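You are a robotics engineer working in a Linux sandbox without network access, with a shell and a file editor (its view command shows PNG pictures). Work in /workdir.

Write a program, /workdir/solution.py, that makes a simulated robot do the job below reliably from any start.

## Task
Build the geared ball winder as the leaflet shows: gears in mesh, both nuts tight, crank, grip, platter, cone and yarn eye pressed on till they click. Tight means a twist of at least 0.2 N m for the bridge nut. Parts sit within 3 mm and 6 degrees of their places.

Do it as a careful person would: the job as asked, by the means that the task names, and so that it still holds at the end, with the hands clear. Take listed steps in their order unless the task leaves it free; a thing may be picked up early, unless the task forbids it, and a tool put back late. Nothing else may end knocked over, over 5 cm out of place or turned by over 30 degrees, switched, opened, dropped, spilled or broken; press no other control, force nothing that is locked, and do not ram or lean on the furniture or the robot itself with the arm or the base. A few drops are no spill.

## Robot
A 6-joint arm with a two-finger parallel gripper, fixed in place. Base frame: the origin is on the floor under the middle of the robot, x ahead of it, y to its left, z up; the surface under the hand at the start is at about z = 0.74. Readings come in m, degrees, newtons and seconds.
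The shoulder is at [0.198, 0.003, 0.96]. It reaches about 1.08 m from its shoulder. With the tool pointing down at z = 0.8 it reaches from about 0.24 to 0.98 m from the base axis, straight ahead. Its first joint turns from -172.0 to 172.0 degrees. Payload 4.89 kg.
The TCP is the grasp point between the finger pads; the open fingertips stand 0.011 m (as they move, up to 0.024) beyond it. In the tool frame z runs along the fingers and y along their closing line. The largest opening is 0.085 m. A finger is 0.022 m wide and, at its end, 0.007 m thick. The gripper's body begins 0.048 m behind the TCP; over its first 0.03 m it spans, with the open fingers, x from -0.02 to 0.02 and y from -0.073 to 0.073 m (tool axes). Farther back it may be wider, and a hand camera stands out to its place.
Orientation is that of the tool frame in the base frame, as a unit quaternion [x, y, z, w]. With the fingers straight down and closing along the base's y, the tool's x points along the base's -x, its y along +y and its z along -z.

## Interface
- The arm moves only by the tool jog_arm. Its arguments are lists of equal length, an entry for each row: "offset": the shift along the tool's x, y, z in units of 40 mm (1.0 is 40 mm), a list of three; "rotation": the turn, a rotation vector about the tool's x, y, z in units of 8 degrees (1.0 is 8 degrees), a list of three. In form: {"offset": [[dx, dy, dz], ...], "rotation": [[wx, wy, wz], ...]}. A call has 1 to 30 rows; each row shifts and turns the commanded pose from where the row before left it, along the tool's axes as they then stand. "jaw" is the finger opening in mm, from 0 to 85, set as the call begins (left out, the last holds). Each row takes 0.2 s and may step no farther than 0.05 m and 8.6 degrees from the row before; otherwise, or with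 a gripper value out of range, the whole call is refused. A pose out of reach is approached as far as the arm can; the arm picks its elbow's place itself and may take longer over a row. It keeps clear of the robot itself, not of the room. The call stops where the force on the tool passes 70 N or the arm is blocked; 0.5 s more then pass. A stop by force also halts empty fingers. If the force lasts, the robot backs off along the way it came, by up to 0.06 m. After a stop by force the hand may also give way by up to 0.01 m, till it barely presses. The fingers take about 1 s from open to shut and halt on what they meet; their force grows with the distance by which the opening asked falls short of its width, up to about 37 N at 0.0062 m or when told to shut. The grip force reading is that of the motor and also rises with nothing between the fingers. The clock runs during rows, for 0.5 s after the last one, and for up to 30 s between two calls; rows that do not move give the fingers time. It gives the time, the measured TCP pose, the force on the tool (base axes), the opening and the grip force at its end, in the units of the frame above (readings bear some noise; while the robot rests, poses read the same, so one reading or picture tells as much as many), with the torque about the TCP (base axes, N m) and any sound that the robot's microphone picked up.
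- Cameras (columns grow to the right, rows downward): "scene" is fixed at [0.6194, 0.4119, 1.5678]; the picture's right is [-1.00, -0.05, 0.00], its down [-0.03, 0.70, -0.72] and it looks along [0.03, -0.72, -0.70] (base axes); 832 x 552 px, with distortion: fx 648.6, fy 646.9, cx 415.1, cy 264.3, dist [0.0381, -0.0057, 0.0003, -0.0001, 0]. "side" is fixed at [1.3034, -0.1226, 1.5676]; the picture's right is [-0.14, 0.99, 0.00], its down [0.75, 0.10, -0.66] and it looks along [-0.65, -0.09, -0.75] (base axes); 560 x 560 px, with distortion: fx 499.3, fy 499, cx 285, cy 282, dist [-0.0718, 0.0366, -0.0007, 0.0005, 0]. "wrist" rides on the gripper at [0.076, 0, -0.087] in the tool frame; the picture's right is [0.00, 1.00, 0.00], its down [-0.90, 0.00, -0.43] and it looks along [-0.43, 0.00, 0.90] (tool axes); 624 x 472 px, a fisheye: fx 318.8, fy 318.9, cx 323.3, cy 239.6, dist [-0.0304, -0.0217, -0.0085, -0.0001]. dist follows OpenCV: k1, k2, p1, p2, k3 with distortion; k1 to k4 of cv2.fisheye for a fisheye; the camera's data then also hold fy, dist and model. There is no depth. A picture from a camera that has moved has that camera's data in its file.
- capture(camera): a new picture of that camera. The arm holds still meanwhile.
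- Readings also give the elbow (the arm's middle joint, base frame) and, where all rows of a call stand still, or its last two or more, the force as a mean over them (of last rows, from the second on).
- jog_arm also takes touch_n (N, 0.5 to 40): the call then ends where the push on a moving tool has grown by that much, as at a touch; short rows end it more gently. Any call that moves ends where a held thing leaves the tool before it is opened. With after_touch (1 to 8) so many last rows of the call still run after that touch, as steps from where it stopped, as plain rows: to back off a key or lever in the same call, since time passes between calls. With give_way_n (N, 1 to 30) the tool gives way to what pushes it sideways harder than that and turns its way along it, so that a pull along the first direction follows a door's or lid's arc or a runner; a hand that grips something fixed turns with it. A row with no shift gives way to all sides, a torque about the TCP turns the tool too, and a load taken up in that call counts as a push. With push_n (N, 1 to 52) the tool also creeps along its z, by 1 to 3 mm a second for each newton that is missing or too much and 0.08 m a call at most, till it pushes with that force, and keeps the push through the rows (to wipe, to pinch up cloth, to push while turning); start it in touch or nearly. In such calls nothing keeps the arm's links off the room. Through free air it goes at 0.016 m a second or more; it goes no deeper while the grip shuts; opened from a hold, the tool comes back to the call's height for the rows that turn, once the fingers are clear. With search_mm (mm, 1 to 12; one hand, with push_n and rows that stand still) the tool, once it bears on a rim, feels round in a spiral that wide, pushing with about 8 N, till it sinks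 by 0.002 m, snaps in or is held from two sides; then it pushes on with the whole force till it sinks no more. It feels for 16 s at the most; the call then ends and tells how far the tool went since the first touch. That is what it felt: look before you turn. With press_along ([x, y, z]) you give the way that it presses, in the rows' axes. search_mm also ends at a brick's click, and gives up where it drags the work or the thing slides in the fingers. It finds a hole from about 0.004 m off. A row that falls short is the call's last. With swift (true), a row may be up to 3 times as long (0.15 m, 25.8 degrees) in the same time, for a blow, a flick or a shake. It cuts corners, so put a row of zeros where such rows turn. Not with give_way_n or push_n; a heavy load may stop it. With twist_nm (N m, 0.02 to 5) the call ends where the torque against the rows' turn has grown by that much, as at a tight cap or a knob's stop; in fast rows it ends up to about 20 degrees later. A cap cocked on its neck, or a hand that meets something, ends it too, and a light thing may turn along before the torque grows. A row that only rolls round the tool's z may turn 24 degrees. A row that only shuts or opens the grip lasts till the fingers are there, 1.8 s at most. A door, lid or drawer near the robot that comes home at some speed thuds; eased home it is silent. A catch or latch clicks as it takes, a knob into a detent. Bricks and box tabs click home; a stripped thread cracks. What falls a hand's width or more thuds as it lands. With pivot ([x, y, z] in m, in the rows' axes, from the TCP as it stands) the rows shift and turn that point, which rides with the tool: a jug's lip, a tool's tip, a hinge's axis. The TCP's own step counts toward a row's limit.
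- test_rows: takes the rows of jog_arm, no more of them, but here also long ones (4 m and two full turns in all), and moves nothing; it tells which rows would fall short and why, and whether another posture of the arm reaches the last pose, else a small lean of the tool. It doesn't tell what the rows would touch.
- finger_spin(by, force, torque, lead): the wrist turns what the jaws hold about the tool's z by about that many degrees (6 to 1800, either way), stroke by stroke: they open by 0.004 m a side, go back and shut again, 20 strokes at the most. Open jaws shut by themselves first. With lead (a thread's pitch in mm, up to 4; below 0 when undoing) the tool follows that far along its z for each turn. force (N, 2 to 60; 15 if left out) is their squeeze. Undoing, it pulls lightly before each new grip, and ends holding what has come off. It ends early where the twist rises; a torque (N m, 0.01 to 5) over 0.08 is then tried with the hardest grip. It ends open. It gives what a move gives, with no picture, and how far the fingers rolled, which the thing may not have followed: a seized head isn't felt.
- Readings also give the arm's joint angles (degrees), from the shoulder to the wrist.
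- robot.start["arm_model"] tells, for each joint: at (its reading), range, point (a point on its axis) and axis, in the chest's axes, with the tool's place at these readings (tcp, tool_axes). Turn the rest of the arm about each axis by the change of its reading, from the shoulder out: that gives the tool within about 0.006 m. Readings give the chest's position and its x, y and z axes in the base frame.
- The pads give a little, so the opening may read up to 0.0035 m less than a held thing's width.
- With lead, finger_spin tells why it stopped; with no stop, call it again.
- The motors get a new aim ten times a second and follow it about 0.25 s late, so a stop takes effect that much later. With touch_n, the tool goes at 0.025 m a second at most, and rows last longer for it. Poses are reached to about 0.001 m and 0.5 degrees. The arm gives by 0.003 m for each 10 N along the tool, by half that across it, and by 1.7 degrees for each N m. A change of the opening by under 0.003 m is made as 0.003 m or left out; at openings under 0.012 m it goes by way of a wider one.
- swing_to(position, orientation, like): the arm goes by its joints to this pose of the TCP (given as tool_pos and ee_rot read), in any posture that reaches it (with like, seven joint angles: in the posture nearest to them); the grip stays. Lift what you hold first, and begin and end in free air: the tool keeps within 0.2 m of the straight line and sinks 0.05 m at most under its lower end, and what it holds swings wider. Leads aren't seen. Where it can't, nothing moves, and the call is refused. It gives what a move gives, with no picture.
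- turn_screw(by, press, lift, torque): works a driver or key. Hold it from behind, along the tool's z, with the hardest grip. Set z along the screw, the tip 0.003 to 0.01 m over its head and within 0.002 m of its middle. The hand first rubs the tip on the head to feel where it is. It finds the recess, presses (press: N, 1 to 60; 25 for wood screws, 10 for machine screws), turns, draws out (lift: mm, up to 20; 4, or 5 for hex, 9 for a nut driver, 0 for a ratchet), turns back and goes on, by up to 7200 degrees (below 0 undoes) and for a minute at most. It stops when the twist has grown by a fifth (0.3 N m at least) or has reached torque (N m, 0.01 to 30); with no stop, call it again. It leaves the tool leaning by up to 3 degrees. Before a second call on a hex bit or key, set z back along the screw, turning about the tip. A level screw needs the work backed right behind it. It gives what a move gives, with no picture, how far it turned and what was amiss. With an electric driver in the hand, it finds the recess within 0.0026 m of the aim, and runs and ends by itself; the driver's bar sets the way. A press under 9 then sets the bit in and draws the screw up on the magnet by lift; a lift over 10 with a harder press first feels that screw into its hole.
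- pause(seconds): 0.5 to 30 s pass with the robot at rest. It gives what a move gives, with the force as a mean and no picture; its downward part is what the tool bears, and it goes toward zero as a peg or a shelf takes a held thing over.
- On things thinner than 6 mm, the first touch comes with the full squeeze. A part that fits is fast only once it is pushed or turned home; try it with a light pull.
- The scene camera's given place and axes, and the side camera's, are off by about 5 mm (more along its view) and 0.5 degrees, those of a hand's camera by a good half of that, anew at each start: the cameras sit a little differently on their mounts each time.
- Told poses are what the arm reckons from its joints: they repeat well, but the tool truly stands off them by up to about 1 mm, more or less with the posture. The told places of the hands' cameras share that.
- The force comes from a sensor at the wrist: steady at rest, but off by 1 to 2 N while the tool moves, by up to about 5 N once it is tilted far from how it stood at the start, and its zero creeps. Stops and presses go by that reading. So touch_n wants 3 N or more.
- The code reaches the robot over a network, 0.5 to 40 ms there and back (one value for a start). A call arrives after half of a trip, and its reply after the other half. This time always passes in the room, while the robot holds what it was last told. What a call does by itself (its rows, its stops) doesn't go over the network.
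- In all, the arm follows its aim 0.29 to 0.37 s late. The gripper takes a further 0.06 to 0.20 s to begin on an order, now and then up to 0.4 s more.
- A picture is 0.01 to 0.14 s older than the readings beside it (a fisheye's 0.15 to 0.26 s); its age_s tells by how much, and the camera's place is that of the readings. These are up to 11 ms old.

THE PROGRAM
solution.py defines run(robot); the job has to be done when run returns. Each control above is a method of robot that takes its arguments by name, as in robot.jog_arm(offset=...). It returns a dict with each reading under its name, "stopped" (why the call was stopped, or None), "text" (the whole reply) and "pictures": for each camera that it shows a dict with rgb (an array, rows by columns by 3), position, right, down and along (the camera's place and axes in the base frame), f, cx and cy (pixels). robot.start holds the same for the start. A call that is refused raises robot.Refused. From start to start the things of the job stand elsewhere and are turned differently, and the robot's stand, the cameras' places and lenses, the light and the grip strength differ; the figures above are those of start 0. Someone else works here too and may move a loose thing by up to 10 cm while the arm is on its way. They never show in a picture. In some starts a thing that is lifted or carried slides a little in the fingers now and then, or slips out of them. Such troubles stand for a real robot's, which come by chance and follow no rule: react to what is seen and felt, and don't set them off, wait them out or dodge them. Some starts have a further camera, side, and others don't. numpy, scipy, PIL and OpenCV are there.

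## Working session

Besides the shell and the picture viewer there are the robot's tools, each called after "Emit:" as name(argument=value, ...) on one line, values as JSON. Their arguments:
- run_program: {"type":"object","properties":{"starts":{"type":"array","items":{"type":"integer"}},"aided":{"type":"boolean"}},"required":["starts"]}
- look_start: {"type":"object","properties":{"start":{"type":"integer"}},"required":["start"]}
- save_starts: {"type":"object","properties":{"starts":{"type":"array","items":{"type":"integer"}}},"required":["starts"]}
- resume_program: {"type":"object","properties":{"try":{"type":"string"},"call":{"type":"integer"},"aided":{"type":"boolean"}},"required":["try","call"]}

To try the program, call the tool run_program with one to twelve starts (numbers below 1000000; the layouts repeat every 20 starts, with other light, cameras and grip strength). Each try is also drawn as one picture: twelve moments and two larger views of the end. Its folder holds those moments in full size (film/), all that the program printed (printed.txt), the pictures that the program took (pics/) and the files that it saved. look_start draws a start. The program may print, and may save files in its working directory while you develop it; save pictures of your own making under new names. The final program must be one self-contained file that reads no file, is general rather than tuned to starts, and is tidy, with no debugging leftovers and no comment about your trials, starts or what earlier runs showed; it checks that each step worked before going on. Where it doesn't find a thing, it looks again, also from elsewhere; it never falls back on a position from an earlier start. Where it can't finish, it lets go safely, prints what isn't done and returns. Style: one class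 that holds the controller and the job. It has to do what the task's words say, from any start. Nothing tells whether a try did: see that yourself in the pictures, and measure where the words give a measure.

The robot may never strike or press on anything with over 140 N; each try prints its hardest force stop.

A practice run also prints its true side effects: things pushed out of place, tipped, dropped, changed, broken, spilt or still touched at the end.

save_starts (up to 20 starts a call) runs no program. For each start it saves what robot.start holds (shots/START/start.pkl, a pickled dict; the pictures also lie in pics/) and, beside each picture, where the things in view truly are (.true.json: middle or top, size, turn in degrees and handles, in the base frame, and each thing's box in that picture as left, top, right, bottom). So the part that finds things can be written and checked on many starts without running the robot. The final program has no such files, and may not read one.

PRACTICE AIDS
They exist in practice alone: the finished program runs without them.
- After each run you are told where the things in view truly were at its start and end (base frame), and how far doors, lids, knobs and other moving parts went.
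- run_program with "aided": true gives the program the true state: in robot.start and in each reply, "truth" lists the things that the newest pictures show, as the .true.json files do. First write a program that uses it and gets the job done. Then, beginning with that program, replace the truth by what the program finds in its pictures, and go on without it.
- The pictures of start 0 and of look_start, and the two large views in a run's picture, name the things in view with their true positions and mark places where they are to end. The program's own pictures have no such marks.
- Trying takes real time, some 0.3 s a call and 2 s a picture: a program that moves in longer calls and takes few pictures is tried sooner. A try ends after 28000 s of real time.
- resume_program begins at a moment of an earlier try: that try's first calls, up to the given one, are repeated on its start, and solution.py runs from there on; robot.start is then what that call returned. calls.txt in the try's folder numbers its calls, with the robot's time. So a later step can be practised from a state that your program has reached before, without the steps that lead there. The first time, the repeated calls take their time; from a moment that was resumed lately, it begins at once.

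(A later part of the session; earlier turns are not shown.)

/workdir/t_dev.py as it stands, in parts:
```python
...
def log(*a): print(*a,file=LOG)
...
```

Emit:
run_program(starts=[40,61,62,64,66,69,75,76,77,80,83,98])

```text
start 40: the program ran to its end; ended at 1351 s after 645 calls; force stops 0; side effects: none; picture: runs/031_start40/film.png
truly, at the start (base frame, m): large gear middle [0.892, -0.159, 0.766], turned -42.0 degrees; middle gear middle [0.781, -0.138, 0.754], turned -135.0 degrees; small gear middle [0.841, -0.012, 0.766], turned -158.0 degrees; gear bridge middle [0.958, -0.074, 0.76], turned -135.0 degrees; bridge spacer middle [0.718, -0.12, 0.755], turned 67.0 degrees; bridge spacer middle [0.622, -0.213, 0.755], turned 172.0 degrees; guide pillar middle [0.442, -0.647, 0.792], turned -135.0 degrees; bridge nut middle [0.535, -0.231, 0.756], turned 94.0 degrees; bridge nut middle [0.809, -0.212, 0.756], turned 42.0 degrees; winder crank middle [0.397, -0.616, 0.761], turned 24.0 degrees; crank grip middle [0.45, -0.523, 0.76], turned 41.0 degrees; cone platter middle [0.537, -0.596, 0.758], turned 121.0 degrees; winding cone middle [0.242, -0.705, 0.759], turned 40.0 degrees; yarn eye middle [0.409, -0.403, 0.756], turned -113.0 degrees; ball winder kit board middle [0.647, -0.286, 0.753], turned -135.0 degrees; ball winder base middle [0.679, -0.318, 0.777], turned -135.0 degrees
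truly, at the end (base frame, m): large gear middle [0.722, -0.276, 0.789], turned -51.0 degrees; middle gear middle [0.672, -0.325, 0.777], turned -101.0 degrees; small gear middle [0.642, -0.355, 0.789], turned 163.0 degrees; gear bridge middle [0.672, -0.325, 0.787], turned -135.0 degrees; bridge spacer middle [0.712, -0.365, 0.776], turned 50.0 degrees; bridge spacer middle [0.633, -0.286, 0.776], turned 157.0 degrees; guide pillar middle [0.568, -0.353, 0.795], turned -107.0 degrees; bridge nut middle [0.712, -0.365, 0.799], turned 40.0 degrees; bridge nut middle [0.633, -0.285, 0.799], turned 12.0 degrees; winder crank middle [0.738, -0.259, 0.81], turned -136.0 degrees; crank grip middle [0.759, -0.239, 0.827], turned 125.0 degrees; cone platter middle [0.642, -0.355, 0.808], turned 136.0 degrees; winding cone middle [0.64, -0.357, 0.846], turned -135.0 degrees; yarn eye middle [0.568, -0.353, 0.845], turned 46.0 degrees; ball winder base middle [0.679, -0.318, 0.777], turned -135.0 degrees; ball winder kit board middle [0.647, -0.286, 0.753], turned -135.0 degrees
built

start 61: the program ran to its end; ended at 1238 s after 607 calls; force stops 0; side effects: none; picture: runs/031_start61/film.png
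truly, at the start (base frame, m): large gear middle [0.826, -0.132, 0.766], turned -35.0 degrees; middle gear middle [0.628, -0.008, 0.754], turned 129.0 degrees; small gear middle [0.729, 0.011, 0.766], turned 175.0 degrees; gear bridge middle [0.887, -0.004, 0.76], turned -135.0 degrees; bridge spacer middle [0.514, -0.194, 0.755], turned -100.0 degrees; bridge spacer middle [0.583, -0.041, 0.755], turned 71.0 degrees; guide pillar middle [0.371, -0.576, 0.792], turned -135.0 degrees; bridge nut middle [0.52, -0.129, 0.756], turned 169.0 degrees; bridge nut middle [0.685, -0.111, 0.756], turned -56.0 degrees; winder crank middle [0.375, -0.316, 0.761], turned -67.0 degrees; crank grip middle [0.383, -0.467, 0.76], turned -91.0 degrees; cone platter middle [0.499, -0.442, 0.758], turned -135.0 degrees; winding cone middle [0.292, -0.486, 0.769], turned -30.0 degrees; yarn eye middle [0.305, -0.346, 0.756], turned -146.0 degrees; ball winder kit board middle [0.576, -0.216, 0.753], turned -135.0 degrees; ball winder base middle [0.608, -0.247, 0.777], turned -135.0 degrees
truly, at the end (base frame, m): large gear middle [0.651, -0.205, 0.789], turned -39.0 degrees; middle gear middle [0.602, -0.255, 0.777], turned 146.0 degrees; small gear middle [0.572, -0.285, 0.789], turned 166.0 degrees; gear bridge middle [0.602, -0.255, 0.787], turned -135.0 degrees; bridge spacer middle [0.641, -0.295, 0.776], turned -115.0 degrees; bridge spacer middle [0.562, -0.215, 0.776], turned 56.0 degrees; guide pillar middle [0.497, -0.282, 0.795], turned -111.0 degrees; bridge nut middle [0.641, -0.294, 0.799], turned 137.0 degrees; bridge nut middle [0.562, -0.215, 0.799], turned -109.0 degrees; winder crank middle [0.668, -0.189, 0.81], turned -136.0 degrees; crank grip middle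 [0.688, -0.169, 0.827], turned -176.0 degrees; cone platter middle [0.572, -0.285, 0.808], turned -121.0 degrees; winding cone middle [0.57, -0.287, 0.846], turned -136.0 degrees; yarn eye middle [0.497, -0.282, 0.845], turned 45.0 degrees; ball winder base middle [0.608, -0.248, 0.777], turned -135.0 degrees; ball winder kit board middle [0.576, -0.216, 0.753], turned -135.0 degrees
built

start 62: the program ran to its end; ended at 1319 s after 643 calls; force stops 0; side effects: none; picture: runs/031_start62/film.png
truly, at the start (base frame, m): large gear middle [0.82, -0.322, 0.766], turned 146.0 degrees; middle gear middle [0.67, -0.26, 0.754], turned -158.0 degrees; small gear middle [0.775, -0.126, 0.766], turned 21.0 degrees; gear bridge middle [0.887, -0.216, 0.76], turned -135.0 degrees; bridge spacer middle [0.639, -0.583, 0.755], turned -66.0 degrees; bridge spacer middle [0.59, -0.262, 0.755], turned -132.0 degrees; guide pillar middle [0.371, -0.788, 0.792], turned -135.0 degrees; bridge nut middle [0.523, -0.356, 0.756], turned 1.0 degrees; bridge nut middle [0.438, -0.445, 0.756], turned -135.0 degrees; winder crank middle [0.353, -0.531, 0.761], turned -68.0 degrees; crank grip middle [0.479, -0.635, 0.76], turned 0.0 degrees; cone platter middle [0.248, -0.61, 0.758], turned 137.0 degrees; winding cone middle [0.388, -0.618, 0.77], turned 69.0 degrees; yarn eye middle [0.476, -0.752, 0.756], turned 137.0 degrees; ball winder kit board middle [0.576, -0.428, 0.753], turned -135.0 degrees; ball winder base middle [0.608, -0.46, 0.777], turned -135.0 degrees
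truly, at the end (base frame, m): large gear middle [0.65, -0.418, 0.789], turned 129.0 degrees; middle gear middle [0.601, -0.467, 0.777], turned -123.0 degrees; small gear middle [0.572, -0.497, 0.789], turned -18.0 degrees; gear bridge middle [0.601, -0.466, 0.787], turned -135.0 degrees; bridge spacer middle [0.641, -0.507, 0.776], turned -66.0 degrees; bridge spacer middle [0.562, -0.427, 0.776], turned -134.0 degrees; guide pillar middle [0.497, -0.494, 0.795], turned -119.0 degrees; bridge nut middle [0.641, -0.506, 0.799], turned -46.0 degrees; bridge nut middle [0.562, -0.427, 0.799], turned -159.0 degrees; winder crank middle [0.667, -0.401, 0.81], turned -135.0 degrees; crank grip middle [0.687, -0.381, 0.827], turned 46.0 degrees; cone platter middle [0.572, -0.497, 0.808], turned 155.0 degrees; winding cone middle [0.57, -0.499, 0.846], turned -135.0 degrees; yarn eye middle [0.497, -0.494, 0.845], turned 45.0 degrees; ball winder base middle [0.608, -0.46, 0.777], turned -135.0 degrees; ball winder kit board middle [0.576, -0.428, 0.753], turned -135.0 degrees
built

start 64: the program ran to its end; ended at 1233 s after 591 calls; force stops 0; side effects: none; picture: runs/031_start64/film.png
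truly, at the start (base frame, m): large gear middle [0.81, -0.13, 0.766], turned -135.0 degrees; middle gear middle [0.678, -0.024, 0.754], turned 81.0 degrees; small gear middle [0.73, 0.033, 0.766], turned 54.0 degrees; gear bridge middle [0.887, -0.003, 0.76], turned -135.0 degrees; bridge spacer middle [0.652, -0.353, 0.755], turned -117.0 degrees; bridge spacer middle [0.583, -0.114, 0.755], turned 50.0 degrees; guide pillar middle [0.371, -0.576, 0.792], turned -135.0 degrees; bridge nut middle [0.723, -0.279, 0.756], turned 24.0 degrees; bridge nut middle [0.459, -0.191, 0.756], turned 105.0 degrees; winder crank middle [0.326, -0.338, 0.761], turned 60.0 degrees; crank grip middle [0.321, -0.458, 0.76], turned -110.0 degrees; cone platter middle [0.463, -0.432, 0.758], turned 16.0 degrees; winding cone middle [0.263, -0.409, 0.77], turned 56.0 degrees; yarn eye middle [0.402, -0.346, 0.756], turned -179.0 degrees; ball winder kit board middle [0.576, -0.215, 0.753], turned -135.0 degrees; ball winder base middle [0.608, -0.247, 0.777], turned -135.0 degrees
truly, at the end (base frame, m): large gear middle [0.651, -0.205, 0.789], turned -148.0 degrees; middle gear middle [0.601, -0.254, 0.777], turned 102.0 degrees; small gear middle [0.571, -0.285, 0.789], turned 15.0 degrees; gear bridge middle [0.601, -0.254, 0.787], turned -135.0 degrees; bridge spacer middle [0.562, -0.215, 0.776], turned -102.0 degrees; bridge spacer middle [0.641, -0.294, 0.776], turned 37.0 degrees; guide pillar middle [0.497, -0.282, 0.795], turned -104.0 degrees; bridge nut middle [0.562, -0.215, 0.799], turned 13.0 degrees; bridge nut middle [0.641, -0.294, 0.799], turned 71.0 degrees; winder crank middle [0.667, -0.189, 0.81], turned -135.0 degrees; crank grip middle [0.688, -0.169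, 0.827], turned -175.0 degrees; cone platter middle [0.571, -0.285, 0.808], turned 32.0 degrees; winding cone middle [0.569, -0.287, 0.846], turned -135.0 degrees; yarn eye middle [0.497, -0.282, 0.845], turned 46.0 degrees; ball winder base middle [0.608, -0.247, 0.777], turned -135.0 degrees; ball winder kit board middle [0.576, -0.216, 0.753], turned -135.0 degrees
built

start 66: the program ran to its end; ended at 1300 s after 646 calls; force stops 0; side effects: none; picture: runs/031_start66/film.png
truly, at the start (base frame, m): large gear middle [0.725, -0.19, 0.766], turned 43.0 degrees; middle gear middle [0.608, -0.104, 0.754], turned -133.0 degrees; small gear middle [0.63, -0.027, 0.766], turned 59.0 degrees; gear bridge middle [0.817, -0.074, 0.76], turned -135.0 degrees; bridge spacer middle [0.502, -0.208, 0.755], turned 142.0 degrees; bridge spacer middle [0.647, -0.36, 0.755], turned 151.0 degrees; guide pillar middle [0.301, -0.647, 0.792], turned -135.0 degrees; bridge nut middle [0.433, -0.253, 0.756], turned 78.0 degrees; bridge nut middle [0.364, -0.266, 0.756], turned -125.0 degrees; winder crank middle [0.262, -0.498, 0.761], turned 113.0 degrees; crank grip middle [0.269, -0.609, 0.76], turned -153.0 degrees; cone platter middle [0.428, -0.512, 0.758], turned -135.0 degrees; winding cone middle [0.329, -0.563, 0.77], turned -152.0 degrees; yarn eye middle [0.175, -0.544, 0.756], turned -36.0 degrees; ball winder kit board middle [0.506, -0.286, 0.753], turned -135.0 degrees; ball winder base middle [0.538, -0.318, 0.777], turned -135.0 degrees
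truly, at the end (base frame, m): large gear middle [0.58, -0.276, 0.789], turned 20.0 degrees; middle gear middle [0.531, -0.325, 0.777], turned -102.0 degrees; small gear middle [0.501, -0.356, 0.789], turned 17.0 degrees; gear bridge middle [0.53, -0.325, 0.787], turned -135.0 degrees; bridge spacer middle [0.491, -0.285, 0.776], turned 129.0 degrees; bridge spacer middle [0.571, -0.365, 0.776], turned 150.0 degrees; guide pillar middle [0.426, -0.353, 0.795], turned -119.0 degrees; bridge nut middle [0.491, -0.285, 0.799], turned 15.0 degrees; bridge nut middle [0.571, -0.365, 0.799], turned -165.0 degrees; winder crank middle [0.597, -0.259, 0.81], turned -135.0 degrees; crank grip middle [0.617, -0.239, 0.827], turned -35.0 degrees; cone platter middle [0.501, -0.356, 0.808], turned -105.0 degrees; winding cone middle [0.499, -0.358, 0.846], turned -135.0 degrees; yarn eye middle [0.426, -0.353, 0.845], turned 48.0 degrees; ball winder base middle [0.538, -0.318, 0.777], turned -135.0 degrees; ball winder kit board middle [0.506, -0.286, 0.753], turned -135.0 degrees
built

start 69: the program ran to its end; ended at 2016 s after 865 calls; force stops 1, the hardest at 104 N; side effects: none; picture: runs/031_start69/film.png
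truly, at the start (base frame, m): large gear middle [0.808, -0.24, 0.766], turned 132.0 degrees; middle gear middle [0.711, -0.208, 0.754], turned -135.0 degrees; small gear middle [0.816, -0.055, 0.766], turned 58.0 degrees; gear bridge middle [0.887, -0.145, 0.76], turned -135.0 degrees; bridge spacer middle [0.661, -0.489, 0.755], turned 124.0 degrees; bridge spacer middle [0.629, -0.206, 0.755], turned -20.0 degrees; guide pillar middle [0.372, -0.718, 0.792], turned -135.0 degrees; bridge nut middle [0.573, -0.23, 0.756], turned 75.0 degrees; bridge nut middle [0.425, -0.347, 0.756], turned -157.0 degrees; winder crank middle [0.311, -0.444, 0.761], turned 167.0 degrees; crank grip middle [0.282, -0.531, 0.76], turned 105.0 degrees; cone platter middle [0.442, -0.644, 0.758], turned 111.0 degrees; winding cone middle [0.237, -0.733, 0.761], turned -97.0 degrees; yarn eye middle [0.38, -0.537, 0.756], turned 10.0 degrees; ball winder kit board middle [0.576, -0.357, 0.753], turned -135.0 degrees; ball winder base middle [0.608, -0.389, 0.777], turned -135.0 degrees
truly, at the end (base frame, m): large gear middle [0.651, -0.347, 0.789], turned 118.0 degrees; middle gear middle [0.602, -0.397, 0.777], turned -103.0 degrees; small gear middle [0.572, -0.427, 0.789], turned 21.0 degrees; gear bridge middle [0.603, -0.397, 0.787], turned -134.0 degrees; bridge spacer middle [0.643, -0.436, 0.776], turned 127.0 degrees; bridge spacer middle [0.563, -0.357, 0.776], turned -53.0 degrees; guide pillar middle [0.406, -0.395, 0.754], turned -173.0 degrees; bridge nut middle [0.562, -0.357, 0.799], turned 10.0 degrees; bridge nut middle [0.642, -0.436, 0.799], turned -169.0 degrees; winder crank middle [0.667, -0.33, 0.81], turned -134.0 degrees; crank grip middle [0.687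, -0.31, 0.827], turned 139.0 degrees; cone platter middle [0.572, -0.427, 0.808], turned 151.0 degrees; winding cone middle [0.571, -0.429, 0.846], turned -130.0 degrees; yarn eye middle [0.38, -0.537, 0.756], turned 10.0 degrees; ball winder leaflet middle [0.77, -0.578, 0.873], turned -136.0 degrees; ball winder base middle [0.609, -0.39, 0.777], turned -135.0 degrees
not fitted: {trouble}")
RuntimeError: the pillar is not fitted: there is no room to take the pillar

start 75: the program ran to its end; ended at 1339 s after 650 calls; force stops 0; side effects: none; picture: runs/031_start75/film.png
truly, at the start (base frame, m): large gear middle [0.845, -0.095, 0.766], turned -135.0 degrees; middle gear middle [0.699, 0.012, 0.754], turned -132.0 degrees; small gear middle [0.919, -0.055, 0.766], turned -46.0 degrees; gear bridge middle [0.923, 0.032, 0.76], turned -135.0 degrees; bridge spacer middle [0.731, -0.272, 0.755], turned -99.0 degrees; bridge spacer middle [0.717, -0.075, 0.755], turned 7.0 degrees; guide pillar middle [0.407, -0.541, 0.792], turned -135.0 degrees; bridge nut middle [0.554, -0.13, 0.756], turned -56.0 degrees; bridge nut middle [0.602, -0.056, 0.756], turned 104.0 degrees; winder crank middle [0.292, -0.348, 0.761], turned 69.0 degrees; crank grip middle [0.383, -0.448, 0.76], turned -167.0 degrees; cone platter middle [0.487, -0.505, 0.758], turned -150.0 degrees; winding cone middle [0.44, -0.354, 0.77], turned 130.0 degrees; yarn eye middle [0.328, -0.273, 0.756], turned -13.0 degrees; ball winder base middle [0.644, -0.212, 0.777], turned -135.0 degrees; ball winder kit board middle [0.612, -0.18, 0.753], turned -135.0 degrees
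truly, at the end (base frame, m): large gear middle [0.686, -0.17, 0.789], turned -150.0 degrees; middle gear middle [0.636, -0.219, 0.777], turned -100.0 degrees; small gear middle [0.607, -0.249, 0.789], turned -76.0 degrees; gear bridge middle [0.637, -0.219, 0.787], turned -135.0 degrees; bridge spacer middle [0.677, -0.259, 0.776], turned -99.0 degrees; bridge spacer middle [0.597, -0.18, 0.776], turned -11.0 degrees; guide pillar middle [0.533, -0.247, 0.795], turned -112.0 degrees; bridge nut middle [0.597, -0.179, 0.799], turned -81.0 degrees; bridge nut middle [0.677, -0.258, 0.799], turned 71.0 degrees; winder crank middle [0.703, -0.154, 0.81], turned -135.0 degrees; crank grip middle [0.723, -0.134, 0.827], turned 132.0 degrees; cone platter middle [0.607, -0.249, 0.808], turned -136.0 degrees; winding cone middle [0.605, -0.251, 0.846], turned -136.0 degrees; yarn eye middle [0.533, -0.247, 0.845], turned 45.0 degrees; ball winder base middle [0.644, -0.212, 0.777], turned -135.0 degrees; ball winder kit board middle [0.612, -0.18, 0.753], turned -135.0 degrees
built

start 76: the program ran to its end; ended at 1245 s after 601 calls; force stops 0; side effects: none; picture: runs/031_start76/film.png
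truly, at the start (base frame, m): large gear middle [0.845, -0.166, 0.766], turned -135.0 degrees; middle gear middle [0.746, -0.103, 0.754], turned -135.0 degrees; small gear middle [0.806, -0.069, 0.766], turned 137.0 degrees; gear bridge middle [0.923, -0.039, 0.76], turned -135.0 degrees; bridge spacer middle [0.791, -0.284, 0.755], turned 129.0 degrees; bridge spacer middle [0.426, -0.262, 0.755], turned 114.0 degrees; guide pillar middle [0.407, -0.612, 0.792], turned -135.0 degrees; bridge nut middle [0.603, -0.117, 0.756], turned -57.0 degrees; bridge nut middle [0.655, -0.091, 0.756], turned -101.0 degrees; winder crank middle [0.328, -0.403, 0.761], turned -132.0 degrees; crank grip middle [0.274, -0.489, 0.76], turned -97.0 degrees; cone platter middle [0.391, -0.487, 0.758], turned 125.0 degrees; winding cone middle [0.34, -0.603, 0.767], turned 113.0 degrees; yarn eye middle [0.403, -0.366, 0.756], turned -160.0 degrees; cream napkin middle [0.378, -0.791, 0.762], its own corners [[0.486, -0.799, 0.741], [0.372, -0.857, 0.741], [0.308, -0.884, 0.741], [0.396, -0.731, 0.785]], 24% lying open
truly, at the end (base frame, m): large gear middle [0.686, -0.241, 0.789], turned -147.0 degrees; middle gear middle [0.636, -0.29, 0.777], turned -100.0 degrees; small gear middle [0.607, -0.32, 0.789], turned 133.0 degrees; gear bridge middle [0.637, -0.29, 0.787], turned -135.0 degrees; bridge spacer middle [0.676, -0.33, 0.776], turned 117.0 degrees; bridge spacer middle [0.598, -0.25, 0.776], turned 112.0 degrees; guide pillar middle [0.533, -0.318, 0.795], turned -110.0 degrees; bridge nut middle [0.597, -0.25, 0.799], turned -108.0 degrees; bridge nut middle [0.676, -0.329, 0.799], turned -138.0 degrees; winder crank middle [0.703, -0.224, 0.81], turned -135.0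 degrees; crank grip middle [0.723, -0.204, 0.827], turned 171.0 degrees; cone platter middle [0.607, -0.32, 0.808], turned 138.0 degrees; winding cone middle [0.605, -0.322, 0.846], turned -135.0 degrees; yarn eye middle [0.533, -0.318, 0.845], turned -134.0 degrees; ball winder base middle [0.644, -0.283, 0.777], turned -135.0 degrees; ball winder kit board middle [0.612, -0.251, 0.753], turned -135.0 degrees
built

start 77: the program ran to its end; ended at 1205 s after 585 calls; force stops 0; side effects: none; picture: runs/031_start77/film.png
truly, at the start (base frame, m): large gear middle [0.801, -0.182, 0.766], turned 33.0 degrees; middle gear middle [0.711, -0.138, 0.754], turned -135.0 degrees; small gear middle [0.757, -0.058, 0.766], turned 172.0 degrees; gear bridge middle [0.887, -0.074, 0.76], turned -135.0 degrees; bridge spacer middle [0.518, -0.271, 0.755], turned 134.0 degrees; bridge spacer middle [0.646, -0.431, 0.755], turned -114.0 degrees; guide pillar middle [0.371, -0.647, 0.792], turned -135.0 degrees; bridge nut middle [0.651, -0.114, 0.756], turned -174.0 degrees; bridge nut middle [0.439, -0.304, 0.756], turned -135.0 degrees; winder crank middle [0.403, -0.546, 0.761], turned 165.0 degrees; crank grip middle [0.328, -0.433, 0.76], turned 167.0 degrees; cone platter middle [0.499, -0.512, 0.758], turned -135.0 degrees; winding cone middle [0.447, -0.682, 0.765], turned 23.0 degrees; yarn eye middle [0.282, -0.455, 0.756], turned -154.0 degrees; ball winder kit board middle [0.576, -0.286, 0.753], turned -135.0 degrees; ball winder base middle [0.608, -0.318, 0.777], turned -135.0 degrees
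truly, at the end (base frame, m): large gear middle [0.651, -0.276, 0.789], turned 21.0 degrees; middle gear middle [0.601, -0.325, 0.777], turned -101.0 degrees; small gear middle [0.572, -0.355, 0.789], turned 135.0 degrees; gear bridge middle [0.602, -0.325, 0.787], turned -135.0 degrees; bridge spacer middle [0.642, -0.365, 0.776], turned 134.0 degrees; bridge spacer middle [0.563, -0.285, 0.776], turned -111.0 degrees; guide pillar middle [0.497, -0.353, 0.795], turned -109.0 degrees; bridge nut middle [0.562, -0.285, 0.799], turned 161.0 degrees; bridge nut middle [0.641, -0.365, 0.799], turned -137.0 degrees; winder crank middle [0.668, -0.259, 0.81], turned -135.0 degrees; crank grip middle [0.688, -0.239, 0.827], turned 167.0 degrees; cone platter middle [0.572, -0.355, 0.808], turned -121.0 degrees; winding cone middle [0.57, -0.357, 0.846], turned -135.0 degrees; yarn eye middle [0.497, -0.353, 0.845], turned 45.0 degrees; ball winder base middle [0.608, -0.318, 0.777], turned -135.0 degrees; ball winder kit board middle [0.577, -0.286, 0.753], turned -135.0 degrees
built

start 80: the program ran to its end; ended at 1426 s after 698 calls; force stops 0; side effects: none; picture: runs/031_start80/film.png
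truly, at the start (base frame, m): large gear middle [0.892, -0.159, 0.766], turned -42.0 degrees; middle gear middle [0.781, -0.138, 0.754], turned -135.0 degrees; small gear middle [0.841, -0.012, 0.766], turned -158.0 degrees; gear bridge middle [0.958, -0.074, 0.76], turned -135.0 degrees; bridge spacer middle [0.718, -0.12, 0.755], turned 67.0 degrees; bridge spacer middle [0.622, -0.213, 0.755], turned 172.0 degrees; guide pillar middle [0.442, -0.647, 0.792], turned -135.0 degrees; bridge nut middle [0.535, -0.23, 0.756], turned 94.0 degrees; bridge nut middle [0.809, -0.212, 0.756], turned 43.0 degrees; winder crank middle [0.397, -0.616, 0.761], turned 25.0 degrees; crank grip middle [0.45, -0.523, 0.76], turned 41.0 degrees; cone platter middle [0.537, -0.596, 0.758], turned 121.0 degrees; winding cone middle [0.242, -0.705, 0.759], turned 40.0 degrees; yarn eye middle [0.409, -0.403, 0.756], turned -113.0 degrees
truly, at the end (base frame, m): large gear middle [0.721, -0.276, 0.789], turned -52.0 degrees; middle gear middle [0.673, -0.325, 0.777], turned -101.0 degrees; small gear middle [0.642, -0.355, 0.789], turned -164.0 degrees; gear bridge middle [0.672, -0.325, 0.787], turned -135.0 degrees; bridge spacer middle [0.711, -0.364, 0.776], turned 39.0 degrees; bridge spacer middle [0.633, -0.286, 0.776], turned 158.0 degrees; guide pillar middle [0.568, -0.353, 0.795], turned -112.0 degrees; bridge nut middle [0.712, -0.364, 0.799], turned 73.0 degrees; bridge nut middle [0.633, -0.285, 0.799], turned 14.0 degrees; winder crank middle [0.738, -0.259, 0.81], turned -136.0 degrees; crank grip middle [0.759, -0.24, 0.827], turned 128.0 degrees; cone platter middle [0.642, -0.355, 0.808], turned 134.0 degrees; winding cone middle [0.64, -0.357, 0.846], turned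 -135.0 degrees; yarn eye middle [0.568, -0.353, 0.845], turned 45.0 degrees; ball winder base middle [0.679, -0.318, 0.777], turned -135.0 degrees; ball winder kit board middle [0.647, -0.286, 0.753], turned -135.0 degrees
built

start 83: the program ran to its end; ended at 1247 s after 845 calls; force stops 0; side effects: none; picture: runs/031_start83/film.png
truly, at the start (base frame, m): large gear middle [0.618, -0.021, 0.766], turned 58.0 degrees; middle gear middle [0.64, -0.138, 0.754], turned -135.0 degrees; small gear middle [0.728, -0.2, 0.766], turned 38.0 degrees; gear bridge middle [0.817, -0.074, 0.76], turned -135.0 degrees; bridge spacer middle [0.519, -0.196, 0.755], turned -73.0 degrees; bridge spacer middle [0.498, -0.121, 0.755], turned -71.0 degrees; guide pillar middle [0.301, -0.647, 0.792], turned -135.0 degrees; bridge nut middle [0.411, -0.278, 0.756], turned -153.0 degrees; bridge nut middle [0.465, -0.18, 0.756], turned -49.0 degrees; winder crank middle [0.211, -0.486, 0.761], turned 105.0 degrees; crank grip middle [0.172, -0.552, 0.76], turned -87.0 degrees; cone platter middle [0.343, -0.464, 0.758], turned -57.0 degrees; winding cone middle [0.426, -0.751, 0.761], turned -103.0 degrees; yarn eye middle [0.295, -0.398, 0.756], turned 141.0 degrees; ball winder kit board middle [0.506, -0.286, 0.753], turned -135.0 degrees; ball winder base middle [0.538, -0.318, 0.777], turned -135.0 degrees
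truly, at the end (base frame, m): large gear middle [0.58, -0.276, 0.789], turned 32.0 degrees; middle gear middle [0.531, -0.326, 0.777], turned -101.0 degrees; small gear middle [0.501, -0.355, 0.789], turned 15.0 degrees; gear bridge middle [0.53, -0.325, 0.787], turned -135.0 degrees; bridge spacer middle [0.571, -0.365, 0.776], turned -86.0 degrees; bridge spacer middle [0.491, -0.286, 0.776], turned -88.0 degrees; guide pillar middle [0.427, -0.353, 0.795], turned -120.0 degrees; bridge nut middle [0.571, -0.365, 0.799], turned 164.0 degrees; bridge nut middle [0.491, -0.285, 0.799], turned -77.0 degrees; winder crank middle [0.597, -0.26, 0.81], turned -136.0 degrees; crank grip middle [0.618, -0.24, 0.827], turned 26.0 degrees; cone platter middle [0.501, -0.355, 0.808], turned -30.0 degrees; winding cone middle [0.499, -0.357, 0.846], turned -136.0 degrees; yarn eye middle [0.427, -0.353, 0.845], turned 45.0 degrees; ball winder base middle [0.538, -0.318, 0.777], turned -135.0 degrees; ball winder kit board middle [0.506, -0.286, 0.753], turned -135.0 degrees
built

start 98: the program ran to its end; ended at 1259 s after 606 calls; force stops 0; side effects: none; picture: runs/031_start98/film.png
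truly, at the start (base frame, m): large gear middle [0.739, -0.272, 0.766], turned -135.0 degrees; middle gear middle [0.63, -0.202, 0.754], turned -147.0 degrees; small gear middle [0.757, -0.052, 0.766], turned -118.0 degrees; gear bridge middle [0.817, -0.145, 0.76], turned -135.0 degrees; bridge spacer middle [0.542, -0.174, 0.755], turned -28.0 degrees; bridge spacer middle [0.535, -0.219, 0.755], turned 78.0 degrees; guide pillar middle [0.301, -0.718, 0.792], turned -135.0 degrees; bridge nut middle [0.687, -0.392, 0.756], turned 36.0 degrees; bridge nut middle [0.424, -0.263, 0.756], turned -68.0 degrees; winder crank middle [0.279, -0.493, 0.761], turned 48.0 degrees; crank grip middle [0.183, -0.564, 0.76], turned -105.0 degrees; cone platter middle [0.37, -0.607, 0.758], turned -17.0 degrees; winding cone middle [0.236, -0.585, 0.769], turned -80.0 degrees; yarn eye middle [0.238, -0.733, 0.748], turned 39.0 degrees; ball winder base middle [0.537, -0.389, 0.777], turned -135.0 degrees; ball winder kit board middle [0.506, -0.357, 0.753], turned -135.0 degrees
truly, at the end (base frame, m): large gear middle [0.58, -0.346, 0.789], turned -147.0 degrees; middle gear middle [0.531, -0.396, 0.777], turned -101.0 degrees; small gear middle [0.501, -0.426, 0.789], turned -169.0 degrees; gear bridge middle [0.531, -0.395, 0.787], turned -135.0 degrees; bridge spacer middle [0.491, -0.357, 0.776], turned -44.0 degrees; bridge spacer middle [0.571, -0.436, 0.776], turned 49.0 degrees; guide pillar middle [0.427, -0.424, 0.795], turned -121.0 degrees; bridge nut middle [0.57, -0.435, 0.799], turned -17.0 degrees; bridge nut middle [0.491, -0.356, 0.799], turned -109.0 degrees; winder crank middle [0.596, -0.33, 0.81], turned -135.0 degrees; crank grip middle [0.617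, -0.31, 0.827], turned 170.0 degrees; cone platter middle [0.501, -0.426, 0.808], turned -6.0 degrees; winding cone middle [0.499, -0.428, 0.846], turned -136.0 degrees; yarn eye middle [0.427, -0.424, 0.845], turned 45.0 degrees; ball winder base middle [0.537, -0.389, 0.777], turned -135.0 degrees; ball winder kit board middle [0.506, -0.357, 0.753], turned -135.0 degrees
built
```

```bash
cd /workdir; cat > tr.sh <<'E'
#!/bin/bash
# tr.sh RUN part [n] : condensed trace of one part
awk -v P="> fit_part $2" 'index($0,P)==1{p=1} p' runs/$1/log.txt | grep -v -e '^>' -e capture -e 'jog_ar1 ' -e "'jaw': 85}" -e '^< spot' -e '^< locate' -e '^< recover' -e '^< align' -e '^< take' -e '^< let_go' | sed "s/'press_along': [^]]*]//; s/jog_ar/j/; s/; the commanded pose.*//; s/'s line, as far.*//" | cut -c1-${W:-140} | tail -n +${4:-1} | head -${3:-60}
E
chmod +x tr.sh; ./tr.sh 031_start69 pillar 75
```

```text
< confirm 41s True 0.69 [400.62  64.35 -18.93] tilt0.0 yaw130.7  
< top_grasp 0s 28 
  #492 t1094 j8 {'jaw': 28} p[400.9  64.8  88.6] F[-0.8 -0.5  0.1] g27.7   
  #496 t1099 j10 {'touch_n': 7} p[400.   64.   51.1] F[-0.7 -0.3  0.1] g27.7   
  #497 t1101 j7 {'jaw': 0} p[400.   63.9  51.2] F[-0.9 -0.4  0.2] g11.5   
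< close_on 6s  sup 0.69 0.55
  #498 t1103 j7 {'touch_n': 8} p[400.   64.2  81. ] F[-0.5 -0.7 -1.2] g11.5   
< check_hand 9s in_hand [ 0.35 -0.65 70.06] axis[-0.01  0.01 -1.  ] x120.0 sup 0.47  n65 
  #502 t1114 j30  p[154.4 -33.4 101.3] F[-1.2 -0.7 -0.8] g11.5   
  #503 t1116 j8  p[103.2 -52.4  83.4] F[-2.1  0.2 18.5] g11.5   
< check_hand 5s in_hand [-1.19 -0.27 69.94] axis[-0.03 -0.01 -1.  ] x120.0 sup 0.61  n33 
< check_hand 13s in_hand [-49.01   1.62  69.12] axis[ 0.6  -0.03 -0.8 ] x111.9 sup 0.77  n97 
  #513 t1129 j18  p[104.5 -53.   80.7] F[-0.4 -0.1 -0.7] g11.5   
< check_hand 8s in_hand [-56.34   1.83  57.33] axis[ 0.65 -0.04 -0.76] x110.3 sup 0.72  n65 
< check_hand 5s in_hand [-56.36   1.87  57.39] axis[ 0.65 -0.04 -0.76] x110.3 sup 0.71  n33 
< hover RAISED RuntimeError('the pillar could not be lined up with its place') []
  #522 t1137 j2  p[ 97.1 -55.3  85.5] F[-0.8 -0.7 -1.4] g11.5   
< check_hand 8s in_hand [-56.35   0.78  57.54] axis[ 0.65 -0.02 -0.76] x111.4 sup 0.65  n65 
< hover 15s  
  #533 t1146 j10 {'touch_n': 6} p[ 98.1 -55.8  62.9] F[-0.3 -0.2 -0.6] g11.5   
< insert 1s over -1.5 [103.35 -54.34 -17.46] tilt0.1 yaw89.8 
  #536 t1148 j3 {'jaw': 19.0} p[ 98.1 -55.8  62.9] F[-0.2 -0.2 -0.4] g19.6   
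  #537 t1149 j4  p[121.  -43.1  93.5] F[-0.3 -0.3 -0.9] g19.6   
< check_seat 3s doubt True off [-0.2 -0.3  0.9] turned 0.3 [102.78 -54.28 -15.09] tilt0.3 yaw89.8  sup 0.40 0.38 0.35 0.36 0.35
< confirm 49s False 0.00 [102.78 -54.28 -15.09] tilt0.3 yaw89.8  
< confirm 7s True 0.70 [118.95 -14.09  -0.  ] tilt0.0 yaw134.8  
< top_grasp 0s 28 
  #569 t1200 j10 {'jaw': 28} p[119.4 -14.  107. ] F[-0.6 -0.3  0. ] g28.0   
< close_on RAISED RuntimeError('the pillar is not where it was') ['0.12', '0.17']
  #572 t1202 j2  p[119.4 -14.1 107.1] F[-0.6 -0.3 -0. ] g28.0   
  #573 t1203 j3  p[119.2 -14.4 127.6] F[-0.8 -0.7 -0.4] g28.0   
< confirm 31s True 0.50 [ 42.66 124.47  -9.92] tilt84.7 yaw-126.0  
< righting 6s 19 leans 45 40 cost 5.0 [-200.02   -9.72  -21.18] tilt0.0 yaw134.8 
  #587 t1230 j11 {'jaw': 19} p[ 79.   17.8 145. ] F[ 1.5 -1.2  1.2] g36.4 stopped in row 5: the force on the tool passed its limit at 104 N 
< close_on RAISED RuntimeError('the arm was stopped on its way (stopped in row 5: the force on the tool passed its limit at 104 N (the readi
  #588 t1231 j2  p[ 78.6  19.3 142.6] F[-1.  -0.7 -0. ] g45.1  {'stops so far': '1, the hardest at 104 N'} 
  #589 t1232 j2  p[ 77.8  18.3 162.5] F[-1.4 -0.5 -0.6] g45.1  {'stops so far': '1, the hardest at 104 N'} 
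< confirm 48s True 0.56 [125.88 133.39 -27.11] tilt85.0 yaw-99.0  
< freeing 8s None 
< righting 4s None 
  #599 t1273 j4  p[ 27.3 135.2  56.3] F[-1.  -0.3  0. ] g85.1  {'stops so far': '1, the hardest at 104 N'} 
  #600 t1277 j8 {'jaw': 0.0} p[ 27.3 135.2  56.4] F[-0.8 -0.2  0. ] g0.0  {'stops so far': '1, the hardest at 104 N'} 
  #601 t1280 j13 {'touch_n': 5} p[ 27.1 135.4   6.6] F[-0.6 -0.4  0.2] g0.0  {'stops so far': '1, the hardest at 104 N'} 
  #602 t1283 j10 {'touch_n': 5} p[ 64.4 125.8   7.5] F[-0.7 -0.5 -0.2] g0.0  {'stops so far': '1, the hardest at 104 N'} 
  #603 t1284 j6  p[ 61.5 126.3  56.8] F[-1.  -0.6 -0.8] g0.0  {'stops so far': '1, the hardest at 104 N'} 
< shove 15s True 
  #604 t1286 j2  p[ 61.5 126.3  56.8] F[-0.9 -0.4 -0.7] g0.0  {'stops so far': '1, the hardest at 104 N'} 
< confirm 37s False 0.00 [162.56 123.43 -27.11] tilt85.0 yaw-99.0  
< confirm 45s False 0.00 [115.8  130.73  -9.7 ] tilt89.8 yaw90.4  
< confirm 52s False 0.00 [-103.67  128.7   -12.66] tilt91.9 yaw95.8  
< confirm 51s False 0.00 [ 70.52 130.7   -9.39] tilt91.0 yaw-88.1  
< confirm 34s True 0.50 [-92.6  133.04 -23.18] tilt89.8 yaw-54.3  
< freeing 4s None 
< righting 2s None 
< shove 2s False 
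  #706 t1554 j2  p[-162.9  129.6   79.5] F[-1.2 -1.   0. ] g85.1  {'stops so far': '1, the hardest at 104 N'} 5s
< confirm 40s False 0.00 [-92.6  133.04 -23.18] tilt89.8 yaw-54.3  
< confirm 37s True 0.55 [ 26.02 132.69 -25.67] tilt89.9 yaw-89.8  
< freeing 1s None 
< righting 0s None 
< shove 3s False 
  #736 t1647 j2  p[139.4 141.  123. ] F[-1.  -0.4  0.4] g85.1  {'stops so far': '1, the hardest at 104 N'} 5s
< confirm 19s True 0.47 [197.42 132.75 -23.26] tilt81.4 yaw-146.5  
< freeing 5s w12 o19 lean 0 cost 7.2 [379.47 -72.87 -15.26] tilt81.4 yaw-86.5 
  #747 t1679 j7 {'jaw': 19} p[133.2 129.8  46.2] F[-0.8 -0.6  0.9] g19.6  {'stops so far': '1, the hardest at 104 N'} 
  #751 t1684 j10 {'touch_n': 7} p[133.2 131.9   8.4] F[-0.9 -0.4  0.7] g19.6  {'stops so far': '1, the hardest at 104 N'} 
  #752 t1686 j7 {'jaw': 0} p[133.2 131.9   8.4] F[-0.9 -0.4  0.6] g0.0  {'stops so far': '1, the hardest at 104 N'} 
  #753 t1688 j4 {'jaw': 19.0} p[133.2 131.9   8.4] F[-0.9 -0.5  0.5] g18.8  {'stops so far': '1, the hardest at 104 N'} 
< close_on RAISED RuntimeError('the pillar was not caught well') ['0.50']
  #755 t1690 j2  p[133.2 132.1  46.3] F[-1.2 -0.4  0.3] g18.8  {'stops so far': '1, the hardest at 104 N'} 
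< confirm 9s False 0.00 [197.2  131.61 -23.32] tilt81.3 yaw-148.7  
< confirm 53s False 0.00 [124.41 130.9   -7.79] tilt91.2 yaw-88.4  
< confirm 55s True 0.50 [128.06 132.27 -22.41] tilt90.6 yaw-40.4  
< freeing 5s None 
< righting 2s None 
```

```bash
cd /workdir && wc -l src/*.py && ls runs | tail -30
```

```text
  299 src/a_geom.py
  139 src/b_kit.py
  232 src/c_see.py
  341 src/d_arm.py
  192 src/e_find.py
  125 src/f_grasp.py
  160 src/g_place.py
  156 src/h_turn.py
  132 src/i_job.py
    4 src/z_run.py
 1780 total
027_start2
027_start4
028_start1
028_start2
028_start4
029_start4
030_start27
030_start30
030_start31
030_start32
030_start33
030_start34
030_start38
030_start39
030_start40
030_start43
030_start45
030_start48
031_start40
031_start61
031_start62
031_start64
031_start66
031_start69
031_start75
031_start76
031_start77
031_start80
031_start83
031_start98
```

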